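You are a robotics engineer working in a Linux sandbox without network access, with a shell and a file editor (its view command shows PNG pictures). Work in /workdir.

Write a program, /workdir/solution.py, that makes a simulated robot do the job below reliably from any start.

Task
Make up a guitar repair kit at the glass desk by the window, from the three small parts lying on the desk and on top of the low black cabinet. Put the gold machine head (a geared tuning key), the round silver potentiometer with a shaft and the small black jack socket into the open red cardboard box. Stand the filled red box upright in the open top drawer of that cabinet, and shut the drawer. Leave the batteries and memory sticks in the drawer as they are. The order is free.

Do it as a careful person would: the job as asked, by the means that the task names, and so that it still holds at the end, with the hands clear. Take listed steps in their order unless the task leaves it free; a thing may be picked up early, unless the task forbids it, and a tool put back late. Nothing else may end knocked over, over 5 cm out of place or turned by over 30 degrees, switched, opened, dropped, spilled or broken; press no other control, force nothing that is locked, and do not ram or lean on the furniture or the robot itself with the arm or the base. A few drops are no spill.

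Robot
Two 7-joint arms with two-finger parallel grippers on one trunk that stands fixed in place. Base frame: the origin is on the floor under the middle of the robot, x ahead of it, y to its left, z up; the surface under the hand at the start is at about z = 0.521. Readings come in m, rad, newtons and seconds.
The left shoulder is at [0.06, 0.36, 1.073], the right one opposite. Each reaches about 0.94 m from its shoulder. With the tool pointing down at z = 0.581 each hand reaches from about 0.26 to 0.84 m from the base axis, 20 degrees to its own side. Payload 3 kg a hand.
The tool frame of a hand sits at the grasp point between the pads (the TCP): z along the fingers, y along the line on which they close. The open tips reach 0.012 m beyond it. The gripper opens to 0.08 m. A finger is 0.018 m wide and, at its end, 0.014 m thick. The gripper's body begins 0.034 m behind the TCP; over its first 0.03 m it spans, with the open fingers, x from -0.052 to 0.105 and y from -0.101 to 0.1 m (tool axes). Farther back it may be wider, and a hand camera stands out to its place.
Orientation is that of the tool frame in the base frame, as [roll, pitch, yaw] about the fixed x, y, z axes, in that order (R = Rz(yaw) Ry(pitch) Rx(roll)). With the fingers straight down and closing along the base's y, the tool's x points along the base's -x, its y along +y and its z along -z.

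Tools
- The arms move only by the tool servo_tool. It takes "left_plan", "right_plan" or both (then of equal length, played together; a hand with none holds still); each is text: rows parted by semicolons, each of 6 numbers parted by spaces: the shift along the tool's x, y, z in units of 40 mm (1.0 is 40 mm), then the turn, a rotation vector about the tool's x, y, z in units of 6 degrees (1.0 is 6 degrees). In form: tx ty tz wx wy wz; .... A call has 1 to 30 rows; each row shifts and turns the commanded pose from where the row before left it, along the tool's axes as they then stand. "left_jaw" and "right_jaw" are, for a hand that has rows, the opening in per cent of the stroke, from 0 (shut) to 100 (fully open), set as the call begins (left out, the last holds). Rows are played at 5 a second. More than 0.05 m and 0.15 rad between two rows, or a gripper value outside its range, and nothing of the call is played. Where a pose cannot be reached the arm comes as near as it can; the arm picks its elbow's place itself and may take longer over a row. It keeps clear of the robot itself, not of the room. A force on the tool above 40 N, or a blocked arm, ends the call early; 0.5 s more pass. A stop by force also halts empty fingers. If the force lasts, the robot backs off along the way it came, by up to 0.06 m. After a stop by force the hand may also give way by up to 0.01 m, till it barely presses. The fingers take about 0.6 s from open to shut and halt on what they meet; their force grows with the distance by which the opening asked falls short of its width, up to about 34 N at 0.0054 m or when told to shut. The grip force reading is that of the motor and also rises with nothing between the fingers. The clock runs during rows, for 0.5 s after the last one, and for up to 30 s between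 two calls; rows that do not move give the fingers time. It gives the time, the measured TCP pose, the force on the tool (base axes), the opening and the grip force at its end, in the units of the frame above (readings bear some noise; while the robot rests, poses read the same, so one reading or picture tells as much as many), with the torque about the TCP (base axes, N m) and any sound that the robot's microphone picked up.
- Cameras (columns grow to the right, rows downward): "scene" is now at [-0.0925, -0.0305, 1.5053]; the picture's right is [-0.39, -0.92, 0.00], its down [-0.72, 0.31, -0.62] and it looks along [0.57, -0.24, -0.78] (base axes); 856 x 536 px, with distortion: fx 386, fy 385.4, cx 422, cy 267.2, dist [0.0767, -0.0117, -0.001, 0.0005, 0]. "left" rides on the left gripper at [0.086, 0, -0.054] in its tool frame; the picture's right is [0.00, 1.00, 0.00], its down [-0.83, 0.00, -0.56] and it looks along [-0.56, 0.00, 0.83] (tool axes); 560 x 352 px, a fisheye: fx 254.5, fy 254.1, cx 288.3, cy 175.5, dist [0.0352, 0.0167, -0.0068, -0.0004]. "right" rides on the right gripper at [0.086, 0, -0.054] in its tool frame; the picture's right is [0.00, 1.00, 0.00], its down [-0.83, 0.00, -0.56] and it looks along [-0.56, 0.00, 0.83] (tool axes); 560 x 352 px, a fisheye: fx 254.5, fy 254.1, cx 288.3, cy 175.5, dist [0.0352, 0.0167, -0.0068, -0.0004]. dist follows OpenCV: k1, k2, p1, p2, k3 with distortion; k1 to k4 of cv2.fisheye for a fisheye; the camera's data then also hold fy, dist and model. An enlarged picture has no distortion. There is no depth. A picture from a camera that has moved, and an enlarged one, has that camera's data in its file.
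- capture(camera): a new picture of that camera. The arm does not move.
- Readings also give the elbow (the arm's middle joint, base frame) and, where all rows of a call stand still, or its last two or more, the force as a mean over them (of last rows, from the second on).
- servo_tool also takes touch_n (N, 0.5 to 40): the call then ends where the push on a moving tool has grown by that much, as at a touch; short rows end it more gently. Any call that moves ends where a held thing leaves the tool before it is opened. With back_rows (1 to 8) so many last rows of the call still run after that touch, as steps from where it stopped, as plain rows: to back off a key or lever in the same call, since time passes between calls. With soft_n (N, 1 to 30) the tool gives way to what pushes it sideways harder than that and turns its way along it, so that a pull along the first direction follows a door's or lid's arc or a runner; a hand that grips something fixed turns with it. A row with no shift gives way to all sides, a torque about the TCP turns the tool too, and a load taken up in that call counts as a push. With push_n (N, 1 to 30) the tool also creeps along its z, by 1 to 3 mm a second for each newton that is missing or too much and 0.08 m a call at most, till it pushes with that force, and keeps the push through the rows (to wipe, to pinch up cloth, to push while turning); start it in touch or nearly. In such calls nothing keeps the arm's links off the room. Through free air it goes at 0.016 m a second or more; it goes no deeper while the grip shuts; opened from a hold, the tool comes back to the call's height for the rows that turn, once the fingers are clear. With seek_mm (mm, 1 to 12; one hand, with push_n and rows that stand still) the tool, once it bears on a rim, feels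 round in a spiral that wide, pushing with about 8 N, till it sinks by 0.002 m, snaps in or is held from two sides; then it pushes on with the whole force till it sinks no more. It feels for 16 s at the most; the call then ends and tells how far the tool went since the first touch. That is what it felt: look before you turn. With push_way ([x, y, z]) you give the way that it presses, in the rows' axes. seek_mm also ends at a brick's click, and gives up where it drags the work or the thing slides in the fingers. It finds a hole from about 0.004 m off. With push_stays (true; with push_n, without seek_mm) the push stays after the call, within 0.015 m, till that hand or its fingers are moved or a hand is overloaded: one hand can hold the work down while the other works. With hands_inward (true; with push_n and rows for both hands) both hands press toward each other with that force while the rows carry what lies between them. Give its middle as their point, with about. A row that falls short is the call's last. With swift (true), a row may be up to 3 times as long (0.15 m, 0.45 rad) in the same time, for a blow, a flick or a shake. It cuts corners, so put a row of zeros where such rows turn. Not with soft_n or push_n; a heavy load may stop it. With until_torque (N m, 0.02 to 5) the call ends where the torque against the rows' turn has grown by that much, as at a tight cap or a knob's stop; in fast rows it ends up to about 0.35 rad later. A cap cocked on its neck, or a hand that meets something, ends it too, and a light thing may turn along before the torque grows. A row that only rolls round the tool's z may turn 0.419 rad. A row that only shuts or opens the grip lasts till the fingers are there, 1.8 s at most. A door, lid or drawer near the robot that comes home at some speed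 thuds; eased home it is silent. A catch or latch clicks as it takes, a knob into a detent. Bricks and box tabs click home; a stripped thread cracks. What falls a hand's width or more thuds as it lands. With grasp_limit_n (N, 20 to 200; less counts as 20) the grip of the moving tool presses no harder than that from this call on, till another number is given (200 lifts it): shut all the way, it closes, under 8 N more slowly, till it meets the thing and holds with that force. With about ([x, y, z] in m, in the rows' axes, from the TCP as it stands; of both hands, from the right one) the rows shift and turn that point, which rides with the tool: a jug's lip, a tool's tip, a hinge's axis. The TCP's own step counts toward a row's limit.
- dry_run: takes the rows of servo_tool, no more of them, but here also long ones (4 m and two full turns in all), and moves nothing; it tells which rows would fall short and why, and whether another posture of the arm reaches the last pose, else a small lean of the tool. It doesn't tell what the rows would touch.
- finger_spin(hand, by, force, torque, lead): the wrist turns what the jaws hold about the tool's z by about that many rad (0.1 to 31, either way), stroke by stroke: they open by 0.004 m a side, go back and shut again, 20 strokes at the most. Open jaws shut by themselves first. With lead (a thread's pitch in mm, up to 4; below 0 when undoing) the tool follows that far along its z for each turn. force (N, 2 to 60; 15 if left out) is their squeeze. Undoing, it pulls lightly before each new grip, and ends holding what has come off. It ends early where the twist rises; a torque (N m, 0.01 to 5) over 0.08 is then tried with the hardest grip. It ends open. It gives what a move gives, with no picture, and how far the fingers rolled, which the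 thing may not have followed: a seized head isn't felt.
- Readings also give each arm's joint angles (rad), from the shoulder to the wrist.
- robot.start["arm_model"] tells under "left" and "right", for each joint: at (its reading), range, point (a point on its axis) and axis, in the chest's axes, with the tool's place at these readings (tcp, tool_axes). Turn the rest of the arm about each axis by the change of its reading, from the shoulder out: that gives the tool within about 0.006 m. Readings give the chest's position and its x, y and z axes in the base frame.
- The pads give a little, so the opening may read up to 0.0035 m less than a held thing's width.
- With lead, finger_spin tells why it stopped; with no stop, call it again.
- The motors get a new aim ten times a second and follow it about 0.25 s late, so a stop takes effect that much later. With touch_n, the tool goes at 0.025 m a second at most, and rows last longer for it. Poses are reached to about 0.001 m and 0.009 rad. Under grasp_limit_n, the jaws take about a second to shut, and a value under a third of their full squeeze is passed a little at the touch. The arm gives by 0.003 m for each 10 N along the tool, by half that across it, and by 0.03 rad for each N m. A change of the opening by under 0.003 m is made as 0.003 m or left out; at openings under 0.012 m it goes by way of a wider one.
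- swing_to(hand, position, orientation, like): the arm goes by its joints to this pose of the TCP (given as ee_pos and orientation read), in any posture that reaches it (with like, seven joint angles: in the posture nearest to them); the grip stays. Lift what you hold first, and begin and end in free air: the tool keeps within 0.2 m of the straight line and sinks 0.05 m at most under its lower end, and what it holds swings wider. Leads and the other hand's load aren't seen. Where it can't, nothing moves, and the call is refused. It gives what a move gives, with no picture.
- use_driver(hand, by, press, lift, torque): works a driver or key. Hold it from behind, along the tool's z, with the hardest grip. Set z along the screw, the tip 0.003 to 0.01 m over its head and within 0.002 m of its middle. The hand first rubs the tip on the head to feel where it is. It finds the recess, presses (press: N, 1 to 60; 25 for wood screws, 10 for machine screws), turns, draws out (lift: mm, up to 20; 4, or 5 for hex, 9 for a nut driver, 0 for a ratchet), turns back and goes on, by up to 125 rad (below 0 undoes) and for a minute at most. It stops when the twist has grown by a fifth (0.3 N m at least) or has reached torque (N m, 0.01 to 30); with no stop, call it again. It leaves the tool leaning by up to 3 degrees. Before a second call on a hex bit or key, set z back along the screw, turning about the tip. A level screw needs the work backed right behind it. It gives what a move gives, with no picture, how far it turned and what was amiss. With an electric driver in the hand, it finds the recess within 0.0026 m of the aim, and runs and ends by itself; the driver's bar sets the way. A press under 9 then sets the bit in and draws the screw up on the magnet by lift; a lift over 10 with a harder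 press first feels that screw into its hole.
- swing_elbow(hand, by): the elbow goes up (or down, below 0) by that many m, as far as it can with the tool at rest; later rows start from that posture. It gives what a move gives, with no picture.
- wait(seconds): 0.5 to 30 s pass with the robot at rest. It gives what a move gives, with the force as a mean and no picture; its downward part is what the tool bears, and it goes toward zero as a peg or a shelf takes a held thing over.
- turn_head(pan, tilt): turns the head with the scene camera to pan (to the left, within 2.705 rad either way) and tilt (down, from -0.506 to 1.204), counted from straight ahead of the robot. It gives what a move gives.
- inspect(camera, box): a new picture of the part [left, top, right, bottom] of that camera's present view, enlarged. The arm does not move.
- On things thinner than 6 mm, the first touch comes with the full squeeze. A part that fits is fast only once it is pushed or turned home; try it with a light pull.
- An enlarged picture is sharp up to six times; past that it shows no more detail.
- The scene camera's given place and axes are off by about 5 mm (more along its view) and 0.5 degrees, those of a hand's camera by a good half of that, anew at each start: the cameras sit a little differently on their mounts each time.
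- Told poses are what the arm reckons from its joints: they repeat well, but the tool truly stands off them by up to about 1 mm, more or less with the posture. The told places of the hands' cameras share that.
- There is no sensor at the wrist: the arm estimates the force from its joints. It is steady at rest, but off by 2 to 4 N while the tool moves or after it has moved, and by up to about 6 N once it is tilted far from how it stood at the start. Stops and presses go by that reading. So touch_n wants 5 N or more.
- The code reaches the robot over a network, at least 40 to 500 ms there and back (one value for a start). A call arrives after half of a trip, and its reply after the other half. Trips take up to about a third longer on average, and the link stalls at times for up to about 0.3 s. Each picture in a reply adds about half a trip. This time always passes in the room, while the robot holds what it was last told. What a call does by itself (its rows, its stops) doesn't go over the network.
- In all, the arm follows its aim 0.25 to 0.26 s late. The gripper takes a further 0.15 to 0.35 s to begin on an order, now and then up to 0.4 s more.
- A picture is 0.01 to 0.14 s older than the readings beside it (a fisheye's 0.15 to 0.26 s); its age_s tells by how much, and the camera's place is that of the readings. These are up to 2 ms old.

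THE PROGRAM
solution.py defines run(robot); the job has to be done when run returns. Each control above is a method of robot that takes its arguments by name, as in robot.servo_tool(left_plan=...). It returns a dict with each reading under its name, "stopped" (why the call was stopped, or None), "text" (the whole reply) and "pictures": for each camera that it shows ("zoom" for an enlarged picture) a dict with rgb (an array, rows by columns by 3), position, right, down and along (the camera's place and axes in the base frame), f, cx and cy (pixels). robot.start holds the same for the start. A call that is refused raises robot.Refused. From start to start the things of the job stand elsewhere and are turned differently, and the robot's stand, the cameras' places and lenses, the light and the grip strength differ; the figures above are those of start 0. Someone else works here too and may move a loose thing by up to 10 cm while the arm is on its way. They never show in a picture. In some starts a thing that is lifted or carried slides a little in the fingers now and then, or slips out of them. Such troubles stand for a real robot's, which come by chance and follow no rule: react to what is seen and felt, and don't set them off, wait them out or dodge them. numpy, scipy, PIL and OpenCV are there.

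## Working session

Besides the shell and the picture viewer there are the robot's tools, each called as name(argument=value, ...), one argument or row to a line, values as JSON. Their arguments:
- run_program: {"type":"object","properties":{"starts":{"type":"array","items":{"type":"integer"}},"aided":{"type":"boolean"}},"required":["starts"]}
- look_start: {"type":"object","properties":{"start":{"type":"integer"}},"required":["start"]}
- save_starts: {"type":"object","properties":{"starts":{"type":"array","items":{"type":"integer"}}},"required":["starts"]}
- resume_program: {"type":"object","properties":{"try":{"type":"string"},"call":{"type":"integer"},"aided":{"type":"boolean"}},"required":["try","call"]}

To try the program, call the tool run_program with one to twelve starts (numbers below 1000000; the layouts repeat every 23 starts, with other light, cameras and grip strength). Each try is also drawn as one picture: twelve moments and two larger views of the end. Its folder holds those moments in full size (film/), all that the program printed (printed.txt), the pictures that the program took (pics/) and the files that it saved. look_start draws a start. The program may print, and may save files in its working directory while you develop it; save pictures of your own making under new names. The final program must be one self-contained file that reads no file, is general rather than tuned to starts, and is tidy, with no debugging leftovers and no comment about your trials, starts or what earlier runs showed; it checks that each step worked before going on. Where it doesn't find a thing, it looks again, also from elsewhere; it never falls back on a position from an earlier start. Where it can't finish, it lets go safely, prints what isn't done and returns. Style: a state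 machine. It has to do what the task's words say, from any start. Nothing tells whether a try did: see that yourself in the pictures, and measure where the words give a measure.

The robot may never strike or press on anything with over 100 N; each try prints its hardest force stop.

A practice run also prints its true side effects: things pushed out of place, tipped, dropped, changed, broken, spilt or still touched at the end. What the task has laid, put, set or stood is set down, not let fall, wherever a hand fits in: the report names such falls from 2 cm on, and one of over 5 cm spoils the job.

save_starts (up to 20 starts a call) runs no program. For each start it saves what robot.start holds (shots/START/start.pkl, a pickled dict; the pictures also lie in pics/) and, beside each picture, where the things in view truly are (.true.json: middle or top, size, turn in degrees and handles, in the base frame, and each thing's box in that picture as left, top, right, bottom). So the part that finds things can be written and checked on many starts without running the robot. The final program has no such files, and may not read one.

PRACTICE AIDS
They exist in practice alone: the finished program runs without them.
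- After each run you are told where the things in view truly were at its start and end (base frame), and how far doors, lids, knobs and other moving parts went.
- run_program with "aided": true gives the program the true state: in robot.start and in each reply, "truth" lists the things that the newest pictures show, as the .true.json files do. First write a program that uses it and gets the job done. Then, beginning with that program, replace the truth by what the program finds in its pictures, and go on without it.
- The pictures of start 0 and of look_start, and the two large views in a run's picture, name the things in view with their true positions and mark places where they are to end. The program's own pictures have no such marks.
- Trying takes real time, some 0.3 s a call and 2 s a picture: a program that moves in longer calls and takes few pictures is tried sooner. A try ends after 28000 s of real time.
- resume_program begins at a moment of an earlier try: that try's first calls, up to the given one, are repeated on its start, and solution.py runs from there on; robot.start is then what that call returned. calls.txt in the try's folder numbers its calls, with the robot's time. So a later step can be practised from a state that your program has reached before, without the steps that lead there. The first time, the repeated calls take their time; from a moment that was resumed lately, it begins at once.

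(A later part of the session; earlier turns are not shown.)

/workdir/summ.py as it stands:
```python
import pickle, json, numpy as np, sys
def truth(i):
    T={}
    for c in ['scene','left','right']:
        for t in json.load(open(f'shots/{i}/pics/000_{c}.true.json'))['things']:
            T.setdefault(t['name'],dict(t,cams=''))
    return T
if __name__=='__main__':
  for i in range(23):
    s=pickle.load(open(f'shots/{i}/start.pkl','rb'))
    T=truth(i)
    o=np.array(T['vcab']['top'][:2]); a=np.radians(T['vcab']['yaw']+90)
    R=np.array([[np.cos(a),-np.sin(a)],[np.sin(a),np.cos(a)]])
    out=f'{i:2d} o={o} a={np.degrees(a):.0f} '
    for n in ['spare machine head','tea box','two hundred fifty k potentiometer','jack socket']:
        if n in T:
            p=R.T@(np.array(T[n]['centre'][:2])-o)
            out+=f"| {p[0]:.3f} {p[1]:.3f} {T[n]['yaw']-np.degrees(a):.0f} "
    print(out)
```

View /tmp/m0.png

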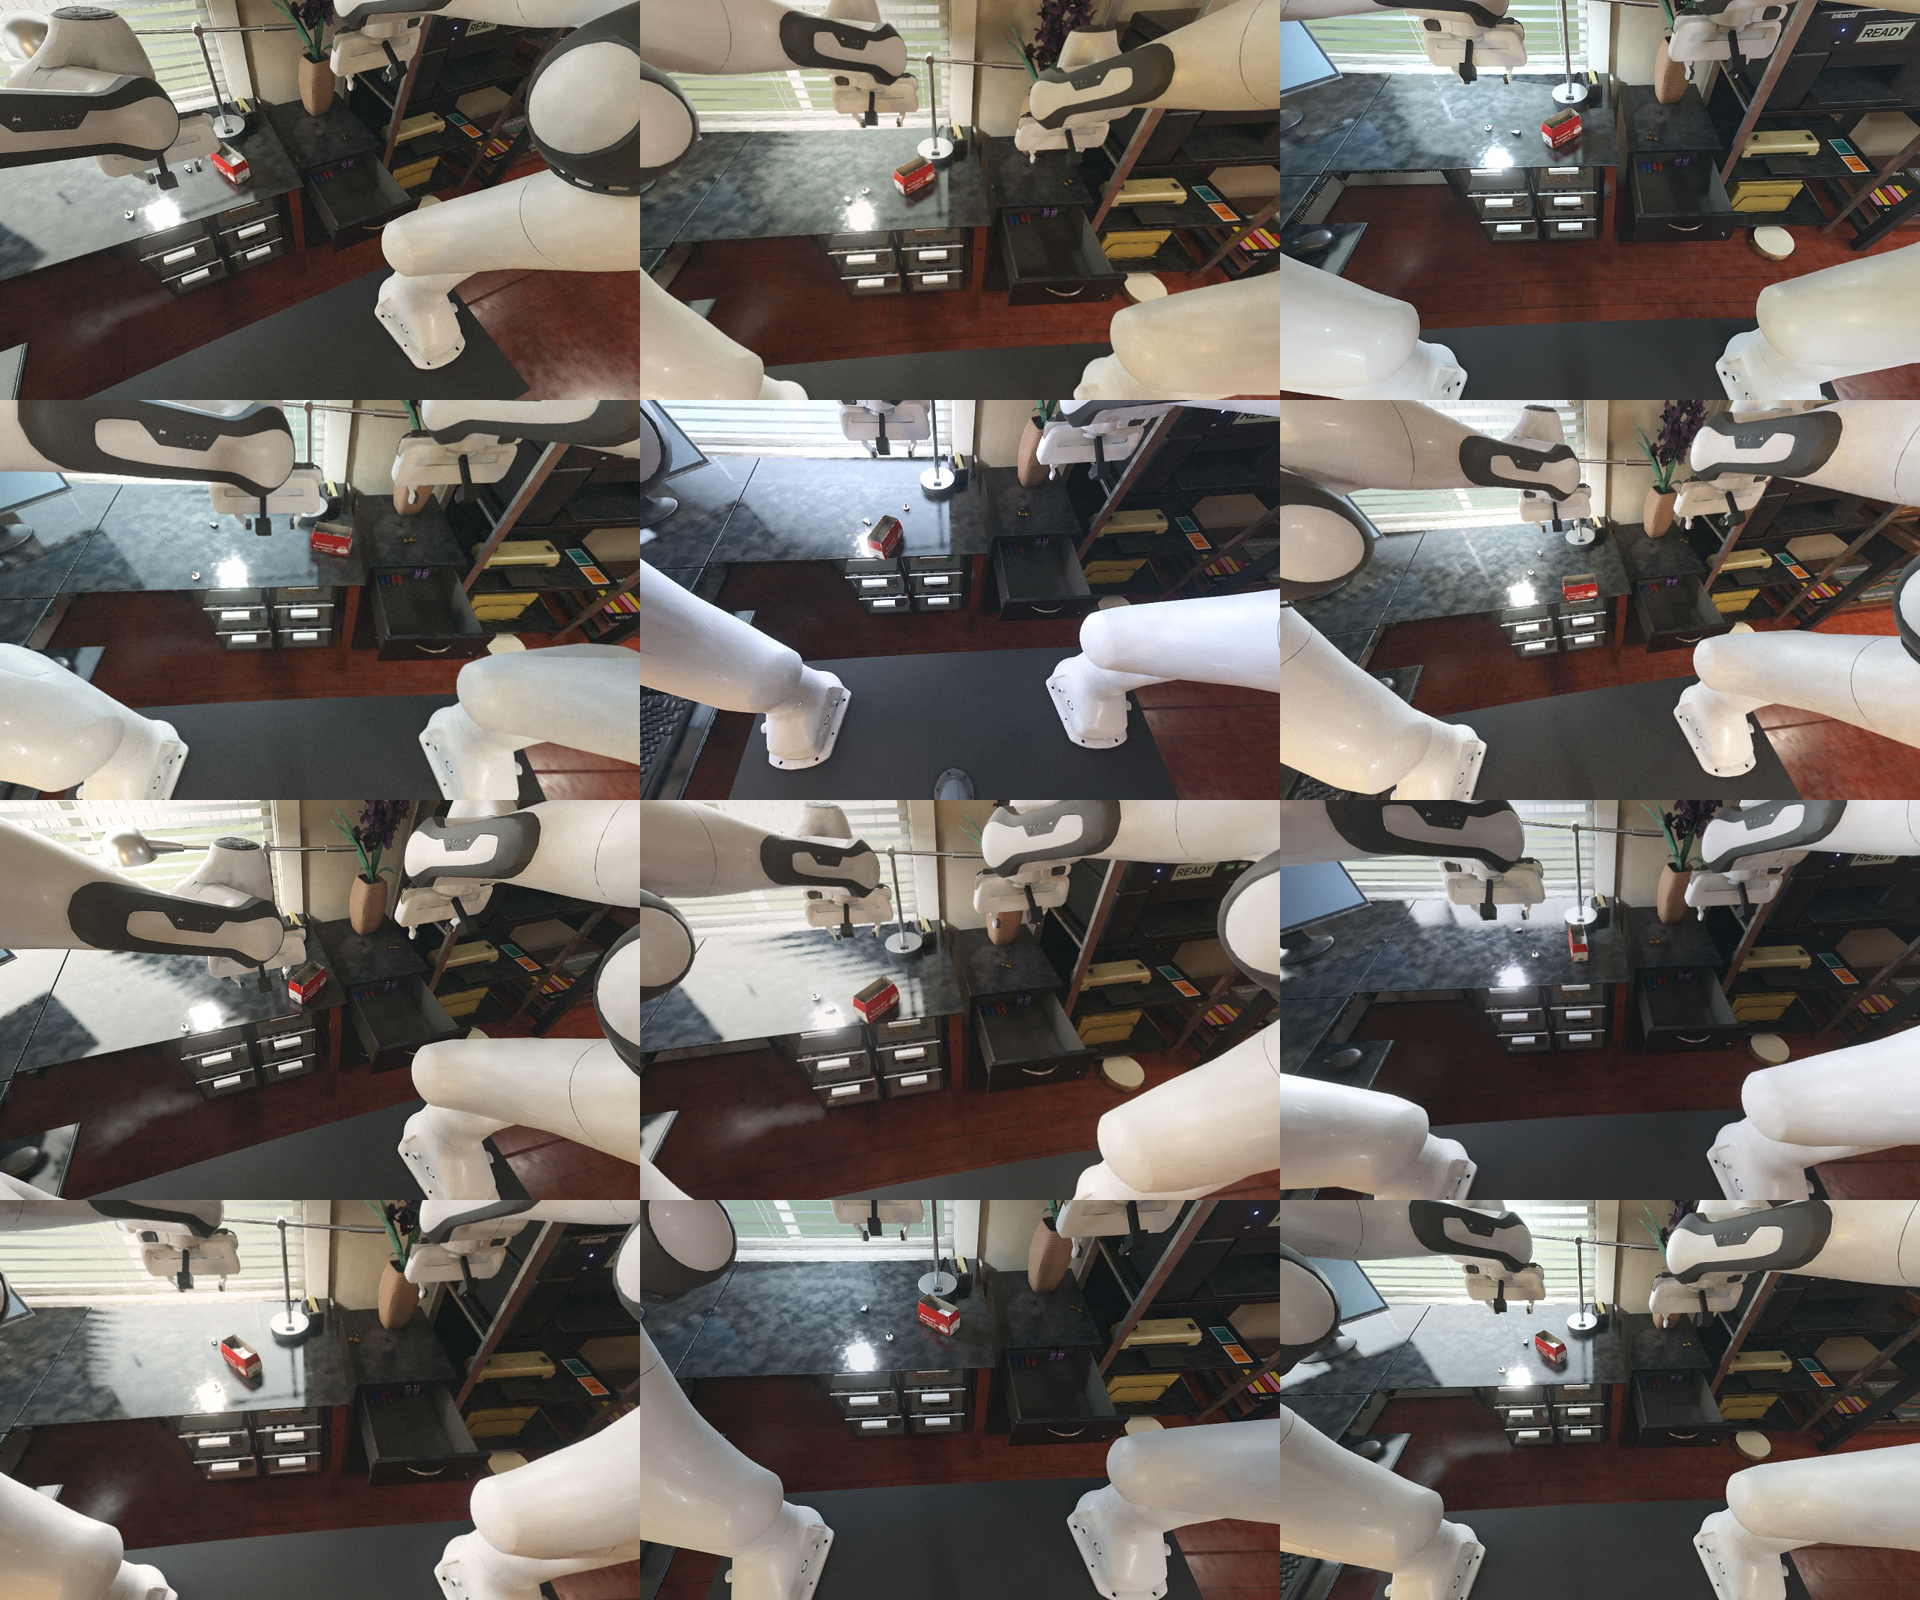

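View /tmp/m1.png

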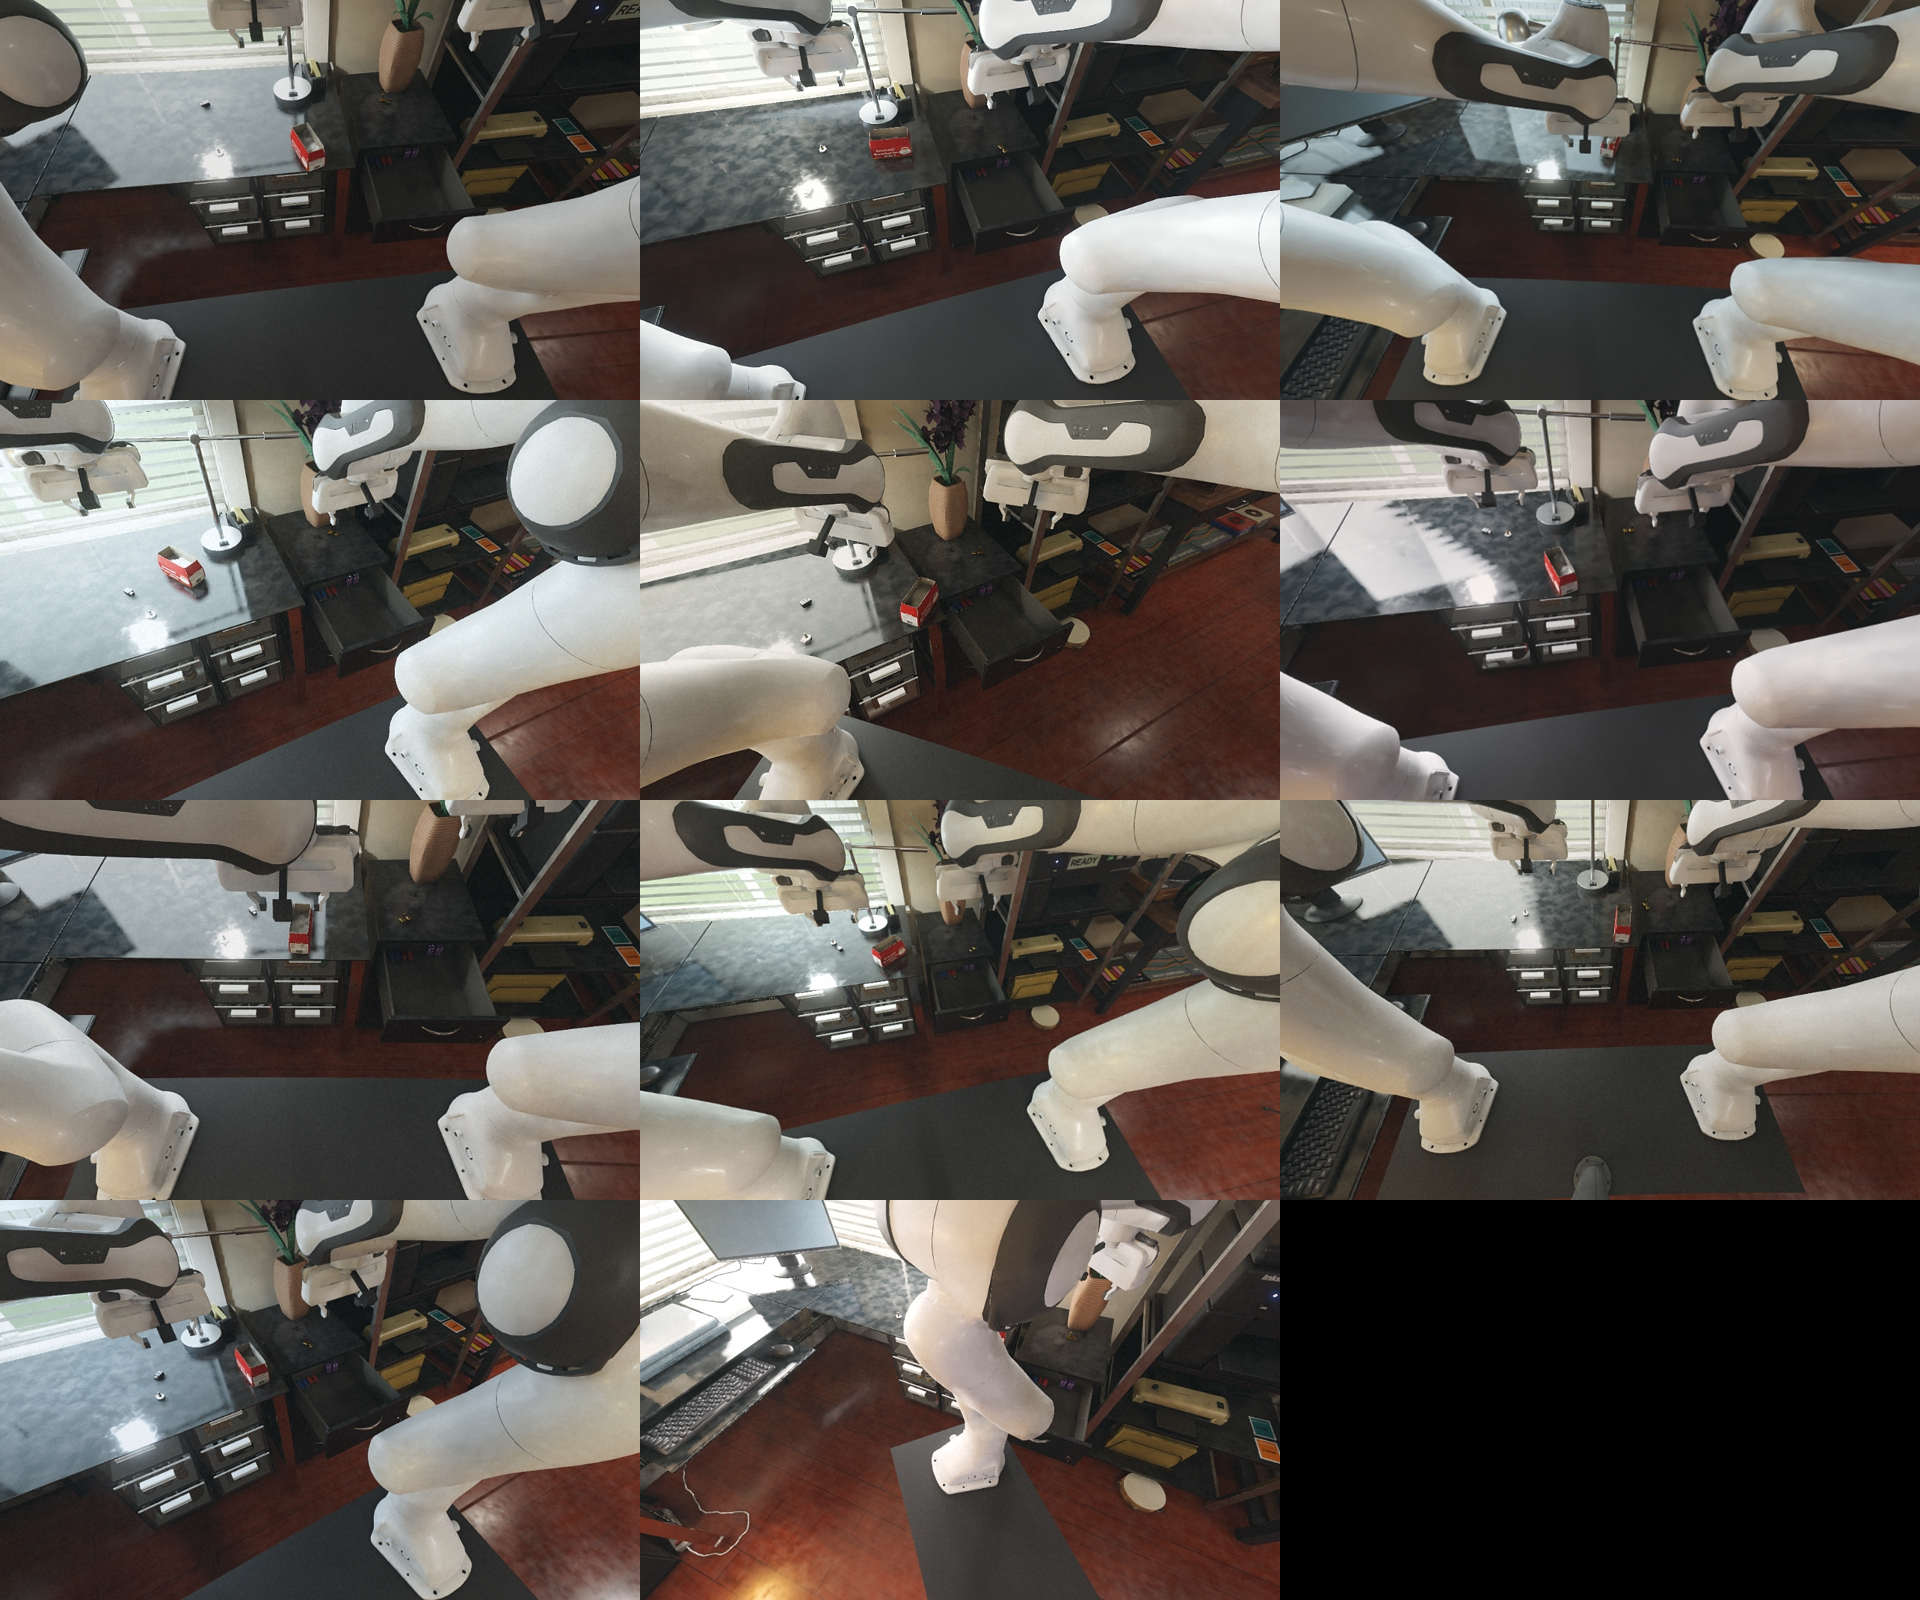

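```bash
cd /workdir; cat > solution.py <<'E'
import numpy as np, time
def run(robot):
    s=robot.start
    print(s.keys())
    print(s['truth'] if 'truth' in s else None)
    for box in ([440,165,484,201],[265,180,355,255],[150,272,198,305],[228,210,276,243],[390,150,590,350]):
        t=time.time()
        r=robot.inspect(camera='scene',box=box)
        print(time.time()-t,r['text'],{k:(v.shape if k=='rgb' else v) for k,v in r['pictures']['zoom'].items()}, list(r.keys()))
    t=time.time()
    r=robot.dry_run(left_plan='-5 3 3 0 0 0; -10 0 0 0 0 0; 0 0 0 0 0 30')
    print(time.time()-t,r)
    t=time.time()
    r=robot.servo_tool(left_plan=';'.join(['-1 0.5 0.5 0 0 0']*6))
    print(time.time()-t,r['text'],list(r['pictures'].keys()),list(r.keys()))
    t=time.time()
    r=robot.capture(camera='left')
    print(time.time()-t,r['text'],list(r['pictures'].keys()),list(r.keys()))
    r=robot.inspect(camera='left',box=[280,60,560,236])
    print({k:(v.shape if k=='rgb' else v) for k,v in r['pictures']['zoom'].items()})
    t=time.time()
    r=robot.wait(seconds=0.5)
    print(time.time()-t,r['text'],list(r['pictures'].keys()),list(r.keys()))
    t=time.time()
    r=robot.swing_to(hand='right',position=[0.55,-0.45,0.95],orientation=[3.1416,0,3.1416])
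    print(time.time()-t,r['text'],list(r['pictures'].keys()),list(r.keys()))
    r=robot.capture(camera='right')
    r=robot.turn_head(pan=0,tilt=0.3)
    print(r['text'],list(r['pictures'].keys()),list(r.keys()))
E
```

```text
(no output)
```

run_program(
  starts=[0],
  aided=true,
)

```text
start 0: the program ran to its end; ended at 10 s after 13 calls; force stops 0; side effects: none; picture: runs/003_start0/film.png
truly, at the start (base frame, m): spare machine head middle [0.767, -0.546, 0.708], turned 86.0 degrees; tea box middle [0.699, -0.05, 0.789], turned -157.0 degrees; two hundred fifty k potentiometer middle [0.62, 0.28, 0.765], turned 68.0 degrees; jack socket middle [0.756, 0.09, 0.758], turned -72.0 degrees; vcab top [0.579, -0.488, 0.521], turned -90.0 degrees; vase cabinet top drawer middle [0.52, -0.488, 0.563], slid to 0.3 (shut 0.0, open 0.328)
truly, at the end (base frame, m): spare machine head middle [0.767, -0.546, 0.708], turned 86.0 degrees; tea box middle [0.699, -0.05, 0.789], turned -157.0 degrees; two hundred fifty k potentiometer middle [0.62, 0.28, 0.765], turned 68.0 degrees; jack socket middle [0.756, 0.09, 0.758], turned -72.0 degrees; vcab top [0.579, -0.488, 0.521], turned -90.0 degrees; vase cabinet top drawer middle [0.52, -0.488, 0.563], slid to 0.3 (shut 0.0, open 0.328); desk lamp arm middle [0.913, 0.039, 1.136], turned to -0.0 degrees (shut -25.0, open 20.0); desk lamp switch middle [0.871, -0.086, 0.791], turned to 7.0 degrees (shut -7.0, open 7.0); desk lamp middle [0.913, -0.086, 0.933], turned 0.0 degrees
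truly, parts that move: vase cabinet top drawer slides from 0 (shut) to 328 (open) mm: 300 at the start, 300 to 300 on the way, 300 at the end; desk lamp arm turns from -25 (shut) to 20 (open) degrees: -0 at the start, -0 to -0 on the way, -0 at the end; desk lamp switch turns from -7 (shut) to 7 (open) degrees: 7 at the start, 7 to 7 on the way, 7 at the end
ean force', 'right_torque', 'right_grip_width', 'right_grip_force', 'right_joint angles', 'right_elbow', 'chest position', 'chest axes', 'head pan, tilt', 'truth', 'pictures']
1.0426065921783447 clock: 8.0
left_ee_pos: [0.6449, 0.1862, 0.9489]
left_orientation: [-3.142, 0.0, -3.142]
left_contact_force: [0.6, -0.5, 1.0]
left_torque: [0.02, 0.1, 0.03]
left_grip_width: 0.08
left_grip_force: 0.1
left_joint angles: [0.332, 0.325, -0.045, 1.965, 0.019, 0.853, 0.278]
left_elbow: [0.2301, 0.3052, 1.346]
right_ee_pos: [0.5504, -0.45, 0.9501]
right_orientation: [-3.141, 0.0, -3.14]
right_contact_force: [-1.3, 0.0, 0.3]
right_torque: [-0.08, -0.13, 0.11]
right_grip_width: 0.08
right_grip_force: 0.0
right_joint angles: [-0.115, 0.03, -0.066, 2.377, 0.002, 0.737, -0.185]
right_elbow: [0.1499, -0.3759, 1.3861]
chest position: [-0.0, 0.0002, 1.073]
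chest axes: [[1.0, 0.0001, 0.0], [-0.0001, 1.0, 0.0], [0.0, 0.0, 1.0]]
head pan, tilt: [-0.403, 0.901] [] ['stopped', 'text', 'clock', 'left_ee_pos', 'left_orientation', 'left_contact_force', 'left_torque', 'left_grip_width', 'left_grip_force', 'left_joint angles', 'left_elbow', 'right_ee_pos', 'right_orientation', 'right_contact_force', 'right_torque', 'right_grip_width', 'right_grip_force', 'right_joint angles', 'right_elbow', 'chest position', 'chest axes', 'head pan, tilt', 'truth', 'pictures']
clock: 10.0
left_ee_pos: [0.6448, 0.186, 0.9488]
left_orientation: [-3.142, 0.0, -3.142]
left_contact_force: [0.5, -0.5, 1.1]
left_torque: [0.03, 0.08, 0.03]
left_grip_width: 0.08
left_grip_force: 0.0
left_joint angles: [0.332, 0.325, -0.045, 1.965, 0.019, 0.853, 0.278]
left_elbow: [0.2301, 0.3052, 1.346]
right_ee_pos: [0.5503, -0.45, 0.9501]
right_orientation: [-3.141, 0.002, -3.14]
right_contact_force: [-1.3, -0.1, 0.3]
right_torque: [-0.08, -0.14, 0.12]
right_grip_width: 0.08
right_grip_force: 0.0
right_joint angles: [-0.115, 0.028, -0.066, 2.379, 0.002, 0.733, -0.185]
right_elbow: [0.1501, -0.3761, 1.3869]
chest position: [-0.0, 0.0002, 1.073]
chest axes: [[1.0, 0.0, 0.0], [0.0, 1.0, 0.0], [0.0, 0.0, 1.0]]
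head pan, tilt: [0.002, 0.3] [] ['stopped', 'text', 'clock', 'left_ee_pos', 'left_orientation', 'left_contact_force', 'left_torque', 'left_grip_width', 'left_grip_force', 'left_joint angles', 'left_elbow', 'right_ee_pos', 'right_orientation', 'right_contact_force', 'right_torque', 'right_grip_width', 'right_grip_force', 'right_joint angles', 'right_elbow', 'chest position', 'chest axes', 'head pan, tilt', 'truth', 'pictures']
```

```bash
cd /workdir/runs/003_start0; ls . pics film; cat calls.txt | cut -c1-200; grep -v -E '^(left_|right_|chest|head pan)' printed.txt | cut -c1-700 | sed -n 3,40p
```

```text
.:
calls.txt
film
film.png
pics
printed.txt
solution.py

film:
00_0s.png
01_0s.png
02_0s.png
03_6s.png
04_6s.png
05_6s.png
06_6s.png
07_6s.png
08_6s.png
09_10s.png
10_10s.png
11_10s.png

pics:
000_left.json
000_left.png
000_right.json
000_right.png
000_scene.json
000_scene.png
001_zoom.json
001_zoom.png
002_zoom.json
002_zoom.png
003_zoom.json
003_zoom.png
004_zoom.json
004_zoom.png
005_zoom.json
005_zoom.png
008_left.json
008_left.png
009_zoom.json
009_zoom.png
013_right.json
013_right.png
1 0.2 s inspect
2 0.6 s inspect
3 1.0 s inspect
4 1.4 s inspect
5 1.8 s inspect
6 2.2 s dry_run
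7 4.2 s servo_tool
8 4.4 s capture
9 4.8 s inspect
10 6.2 s wait
11 8.0 s swing_to
12 8.2 s capture
13 10.0 s turn_head
0.8131222724914551 15.01 times; it has an f, cx and cy of its own {'position': array([-0.0925, -0.0305,  1.5053]), 'right': array([-0.3925, -0.9198,  0.    ]), 'down': array([-0.7205,  0.3074, -0.6216]), 'along': array([ 0.5717, -0.244 , -0.7833]), 'f': 5793.7, 'cx': -169.3, 'cy': 1526.2, 'age_s': 0.028, 'rgb': (537, 856, 3)} ['stopped', 'text', '15.01 times; it has an f, cx and cy of its own', 'truth', 'pictures']
0.84908127784729 7.18 times; it has an f, cx and cy of its own {'position': array([-0.0925, -0.0305,  1.5053]), 'right': array([-0.3925, -0.9198,  0.    ]), 'down': array([-0.7205,  0.3074, -0.6216]), 'along': array([ 0.5717, -0.244 , -0.7833]), 'f': 2772.3, 'cx': 1224.1, 'cy': 622.7, 'age_s': 0.028, 'rgb': (537, 856, 3)} ['stopped', 'text', '7.18 times; it has an f, cx and cy of its own', 'truth', 'pictures']
0.7431337833404541 16.30 times; it has an f, cx and cy of its own {'position': array([-0.0925, -0.0305,  1.5053]), 'right': array([-0.3925, -0.9198,  0.    ]), 'down': array([-0.7205,  0.3074, -0.6216]), 'along': array([ 0.5717, -0.244 , -0.7833]), 'f': 6290.3, 'cx': 4358.5, 'cy': -72.9, 'age_s': 0.028, 'rgb': (537, 856, 3)} ['stopped', 'text', '16.30 times; it has an f, cx and cy of its own', 'truth', 'pictures']
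0.7385704517364502 16.30 times; it has an f, cx and cy of its own {'position': array([-0.0925, -0.0305,  1.5053]), 'right': array([-0.3925, -0.9198,  0.    ]), 'down': array([-0.7205,  0.3074, -0.6216]), 'along': array([ 0.5717, -0.244 , -0.7833]), 'f': 6290.3, 'cx': 3156.2, 'cy': 921.7, 'age_s': 0.038, 'rgb': (537, 856, 3)} ['stopped', 'text', '16.30 times; it has an f, cx and cy of its own', 'truth', 'pictures']
0.926527738571167 2.70 times; it has an f, cx and cy of its own {'position': array([-0.0925, -0.0305,  1.5053]), 'right': array([-0.3925, -0.9198,  0.    ]), 'down': array([-0.7205,  0.3074, -0.6216]), 'along': array([ 0.5717, -0.244 , -0.7833]), 'f': 1040.5, 'cx': 247.8, 'cy': 313.7, 'age_s': 0.015, 'rgb': (537, 856, 3)} ['stopped', 'text', '2.70 times; it has an f, cx and cy of its own', 'truth', 'pictures']
0.5521156787872314 {'stopped': None, 'text': 'left hand would fall short: row 2, 3 (row 2: the arm is stretched; short by 0.162 m and 0.0 rad; no clear posture reaches the last pose from here)', 'left hand would fall short': 'row 2, 3 (row 2: the arm is stretched; short by 0.162 m and 0.0 rad; no clear posture reaches the last pose from here)', 'truth': [{'name': 'spare machine head', 'centre': [0.767, -0.546, 0.708], 'size': [0.018, 0.043, 0.036], 'yaw': 86.0, 'tilt': 0, 'foot_top_z': [0.69, 0.726]}, {'name': 'tea box', 'centre': [0.699, -0.05, 0.789], 'size': [0.14, 0.066, 0.078], 'yaw': -157.0, 'tilt': 0, 'foot_top_z': [0.75, 0.828]}, {'name': 'two hundred fifty k potentiometer', 'centre'
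0.786623477935791 clock: 4.2
left joints allow a turn about the tool's z of: [4.538, -1.92]
0.8124661445617676 taken ['left'] ['stopped', 'text', 'taken', 'truth', 'pictures']
{'position': array([0.5591, 0.1857, 1.0025]), 'right': array([1.4e-03, 1.0e+00, 4.0e-04]), 'down': array([ 0.8264, -0.0014,  0.5631]), 'along': array([ 5.631e-01, -4.000e-04, -8.264e-01]), 'f': 303.4, 'cx': 10.3, 'cy': 340.1, 'age_s': 0.211, 'rgb': (560, 560, 3)}
0.5134391784667969 clock: 6.2
1.0426065921783447 clock: 8.0
clock: 10.0
```

View /workdir/runs/003_start0/film.png

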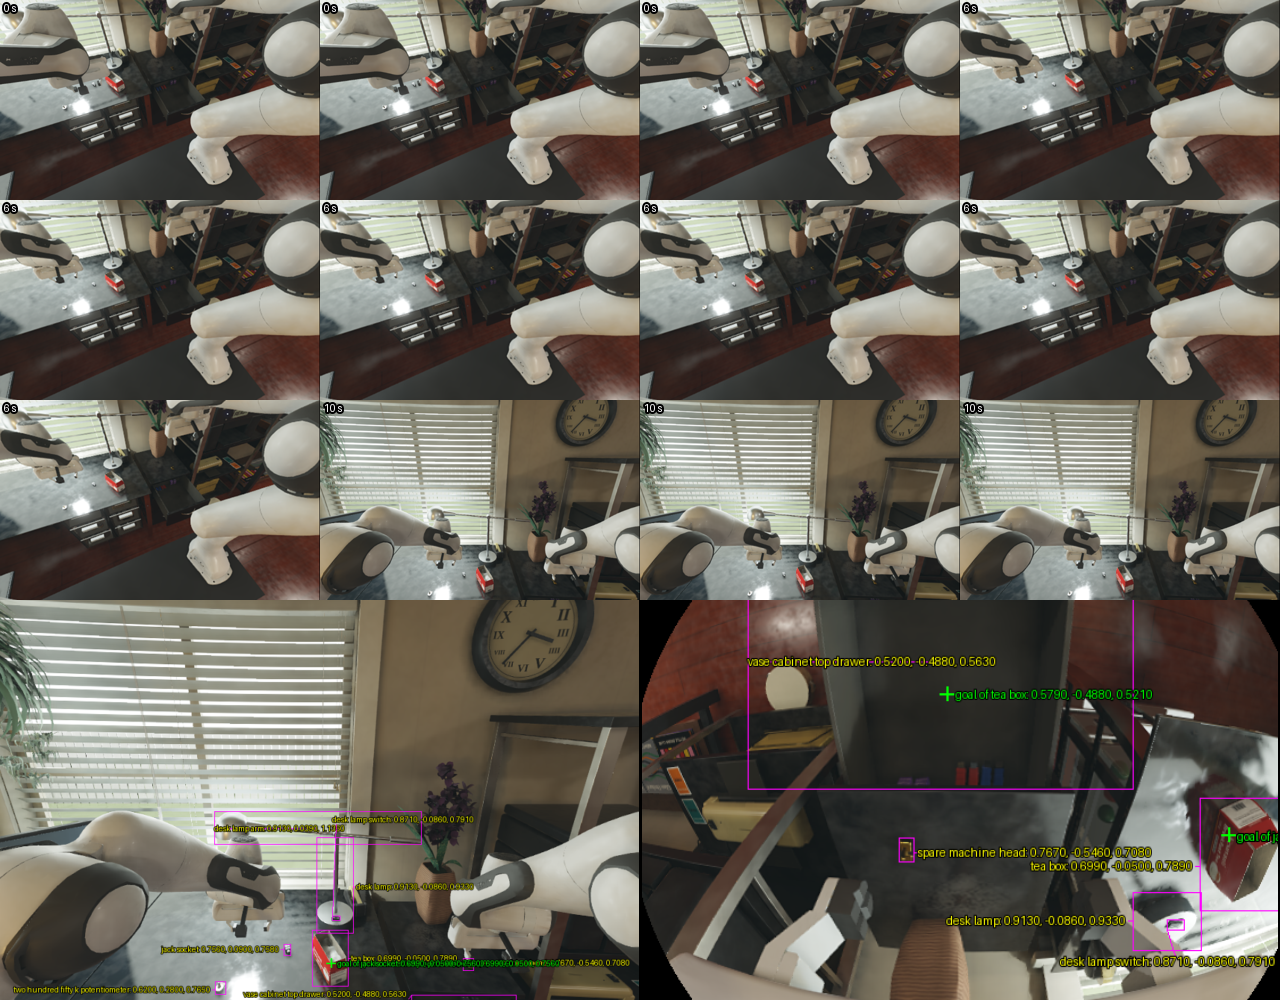

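```bash
cd /workdir; cat > mont.py <<'E'
import sys
from PIL import Image, ImageDraw
def mont(files,out,cols=3,w=560,h=None,label=True):
    ims=[Image.open(f).convert('RGB') if isinstance(f,str) else Image.fromarray(f) for f in files]
    h=h or int(w*ims[0].height/ims[0].width)
    rows=(len(ims)+cols-1)//cols
    W=Image.new('RGB',(cols*w,rows*h))
    for j,im in enumerate(ims):
        s=min(w/im.width,h/im.height)
        im=im.resize((max(1,int(im.width*s)),max(1,int(im.height*s))),Image.LANCZOS)
        if label and isinstance(files[j],str): ImageDraw.Draw(im).text((2,2),'/'.join(files[j].split('/')[-3::2]),fill=(255,255,0))
        W.paste(im,((j%cols)*w,(j//cols)*h))
    W.save(out)
if __name__=='__main__':
    mont(sys.argv[4:],sys.argv[1],int(sys.argv[2]),int(sys.argv[3]))
E
python3 mont.py /tmp/m.png 3 600 runs/003_start0/pics/00[1-5]_zoom.png runs/003_start0/pics/008_left.png runs/003_start0/pics/009_zoom.png runs/003_start0/pics/013_right.png
```

```text
(no output)
```

View /tmp/m.png

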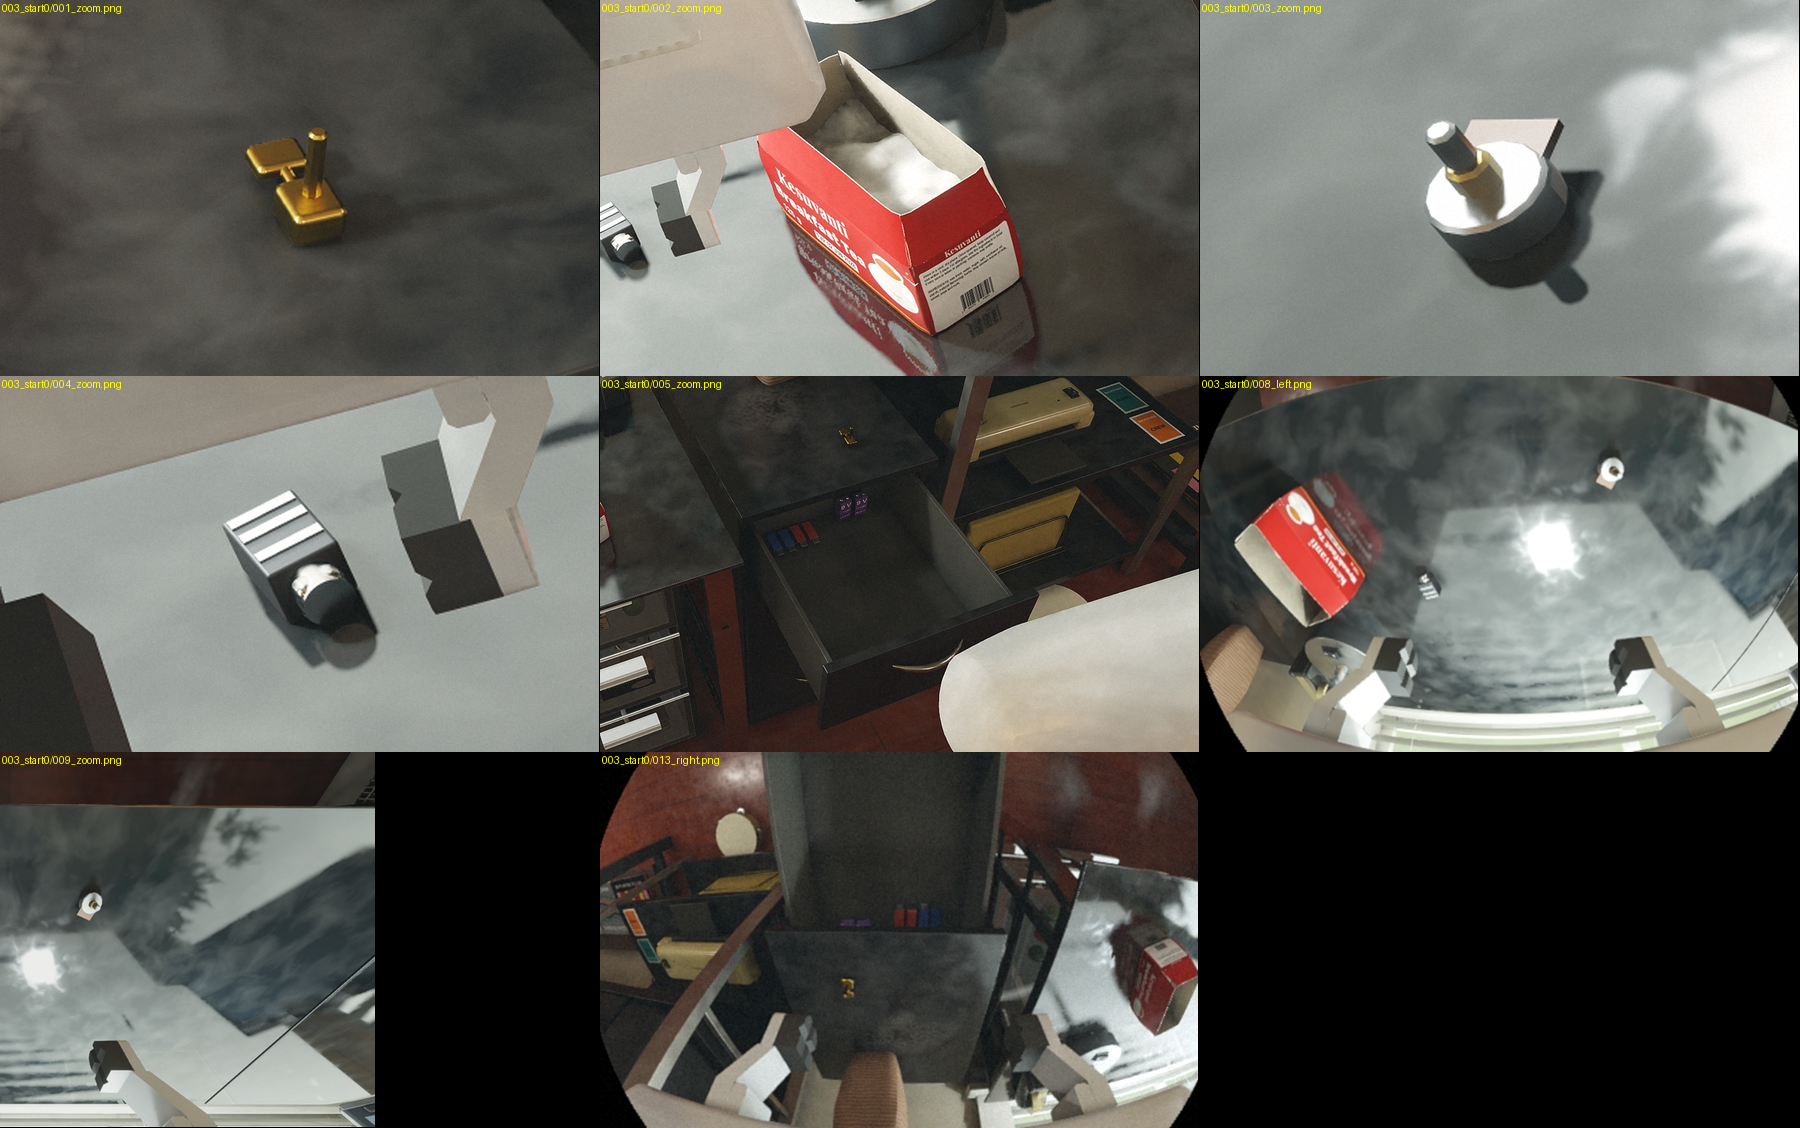

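```bash
cd /workdir; cat > reach.py <<'E'
from summ import *
for i in range(23):
    T=truth(i); out=f'{i:2d} '
    for n in ['spare machine head','tea box','two hundred fifty k potentiometer','jack socket']:
        if n in T:
            p=np.array(T[n]['centre'])
            out+='| %s L%.3f R%.3f '%(n[:5],np.linalg.norm(p-[.06,.36,1.073]),np.linalg.norm(p-[.06,-.36,1.073]))
    p=np.array(T['vcab']['top'])+[0,0,.07]
    out+='| drawer L%.3f R%.3f '%(np.linalg.norm(p-[.06,.36,1.073]),np.linalg.norm(p-[.06,-.36,1.073]))
    print(out)
E
python3 reach.py; grep -n "joints allow" -B22 runs/003_start0/printed.txt | head -30 | cut -c1-200
```

```text
 0 | spare L1.206 R0.817 | tea b L0.811 R0.765 | two h L0.644 R0.904 | jack  L0.810 R0.887 | drawer L1.105 R0.720 
 1 | spare L1.182 R0.814 | tea b L0.791 R0.871 | two h L0.722 R0.951 | jack  L0.684 R0.964 | drawer L1.030 R0.709 
 2 | spare L1.088 R0.902 | tea b L0.870 R0.940 | two h L0.875 R1.137 | jack  L0.855 R1.053 | drawer L1.080 R0.825 
 3 | spare L1.139 R0.823 | tea b L0.850 R0.752 | two h L0.603 R0.929 | jack  L0.837 R1.085 | drawer L1.067 R0.713 
 4 | spare L1.072 R0.806 | tea b L0.620 R0.826 | two h L0.807 R0.926 | jack  L0.714 R0.962 | drawer L1.030 R0.709 
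 5 | spare L1.358 R0.956 | tea b L0.707 R0.659 | two h L0.748 R0.889 | jack  L0.872 R0.966 | drawer L1.105 R0.720 
 6 | spare L1.312 R0.899 | tea b L0.840 R0.655 | two h L0.600 R0.822 | jack  L0.825 R0.897 | drawer L1.144 R0.730 
 7 | spare L1.189 R0.924 | tea b L0.739 R0.846 | two h L0.776 R1.030 | jack  L0.719 R0.951 | drawer L1.084 R0.785 
 8 | spare L1.149 R0.934 | tea b L0.877 R0.898 | two h L0.806 R0.966 | jack  L0.946 R1.142 | drawer L1.084 R0.785 
 9 | spare L1.091 R0.923 | tea b L0.755 R0.912 | two h L0.647 R0.888 | jack  L0.857 R1.073 | drawer L1.030 R0.709 
10 | spare L1.235 R0.882 | tea b L0.812 R0.824 | two h L0.704 R0.869 | jack  L0.820 R1.035 | drawer L1.030 R0.709 
11 | spare L1.269 R0.947 | tea b L0.838 R0.959 | two h L0.719 R1.007 | jack  L0.893 R1.090 | drawer L1.084 R0.785 
12 | spare L1.201 R0.924 | tea b L0.743 R0.680 | two h L0.664 R0.877 | jack  L0.889 R1.101 | drawer L1.067 R0.713 
13 | spare L1.060 R0.724 | tea b L0.808 R0.803 | two h L0.798 R0.982 | jack  L0.625 R0.884 | drawer L1.030 R0.709 
14 | spare L1.075 R0.806 | tea b L0.882 R0.854 | two h L0.637 R0.926 | jack  L0.934 R1.119 | drawer L1.092 R0.750 
15 | spare L1.272 R0.925 | tea b L0.851 R0.907 | two h L0.694 R0.861 | jack  L0.794 R0.982 | drawer L1.105 R0.720 
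16 | spare L0.959 R1.117 | tea b L0.554 R0.875 | two h L0.465 R1.029 | jack  L0.586 R1.143 | drawer L0.857 R0.937 
17 | spare L1.095 R0.899 | tea b L0.705 R0.719 | two h L0.857 R1.007 | jack  L0.870 R1.070 | drawer L1.030 R0.709 
18 | spare L1.035 R0.790 | tea b L0.700 R0.752 | two h L0.623 R0.899 | jack  L0.753 R0.939 | drawer L1.030 R0.709 
19 | spare L1.115 R0.886 | tea b L0.858 R0.934 | two h L0.962 R1.198 | jack  L0.918 R1.143 | drawer L1.019 R0.834 
20 | spare L1.108 R0.900 | tea b L0.845 R0.706 | two h L0.785 R0.995 | jack  L0.750 R1.001 | drawer L1.092 R0.750 
21 | spare L1.211 R0.856 | tea b L0.931 R0.725 | two h L0.808 R0.861 | jack  L0.902 R0.939 | drawer L1.167 R0.767 
22 | spare L0.843 R1.347 | tea b L0.644 R1.281 | two h L0.834 R1.525 | drawer L0.665 R1.117 
4-0.84908127784729 7.18 times; it has an f, cx and cy of its own {'position': array([-0.0925, -0.0305,  1.5053]), 'right': array([-0.3925, -0.9198,  0.    ]), 'down': array([-0.7205,  0.3074, -0.6216]
5-0.7431337833404541 16.30 times; it has an f, cx and cy of its own {'position': array([-0.0925, -0.0305,  1.5053]), 'right': array([-0.3925, -0.9198,  0.    ]), 'down': array([-0.7205,  0.3074, -0.62
6-0.7385704517364502 16.30 times; it has an f, cx and cy of its own {'position': array([-0.0925, -0.0305,  1.5053]), 'right': array([-0.3925, -0.9198,  0.    ]), 'down': array([-0.7205,  0.3074, -0.62
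7-0.926527738571167 2.70 times; it has an f, cx and cy of its own {'position': array([-0.0925, -0.0305,  1.5053]), 'right': array([-0.3925, -0.9198,  0.    ]), 'down': array([-0.7205,  0.3074, -0.6216
8-0.5521156787872314 {'stopped': None, 'text': 'left hand would fall short: row 2, 3 (row 2: the arm is stretched; short by 0.162 m and 0.0 rad; no clear posture reaches the last pose from here)', 'le
9-0.786623477935791 clock: 4.2
10-left_ee_pos: [0.6449, 0.1857, 0.9498]
11-left_orientation: [-3.14, -0.004, 3.14]
12-left_contact_force: [-0.7, -0.6, 0.8]
13-left_torque: [0.08, -0.18, -0.07]
14-left_grip_width: 0.08
15-left_grip_force: 0.1
16-left_joint angles: [0.33, 0.326, -0.044, 1.96, 0.021, 0.86, 0.272]
17-left_elbow: [0.2312, 0.3049, 1.3462]
18-right_ee_pos: [0.4596, -0.4122, 1.1394]
19-right_orientation: [3.138, 0.004, 3.135]
20-right_contact_force: [-0.7, 0.2, -1.1]
21-right_torque: [0.0, -0.08, 0.15]
22-right_grip_width: 0.08
23-right_grip_force: 0.0
24-right_joint angles: [-0.101, -0.489, -0.026, 2.384, -0.009, 1.243, -0.113]
25-right_elbow: [-0.0149, -0.3539, 1.391]
26:left joints allow a turn about the tool's z of: [4.538, -1.92]
27-chest position: [-0.0003, 0.0, 1.073]
28-chest axes: [[1.0, 0.0, 0.0003], [0.0, 1.0, 0.0002], [-0.0003, -0.0002, 1.0]]
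29:head pan, tilt: [-0.403, 0.901] [] ['stopped', 'text', 'clock', 'left_ee_pos', 'left_orientation', 'left_contact_force', 'left_torque', 'left_grip_width', 'left_grip_force', 'left_joint angles', 'l
```

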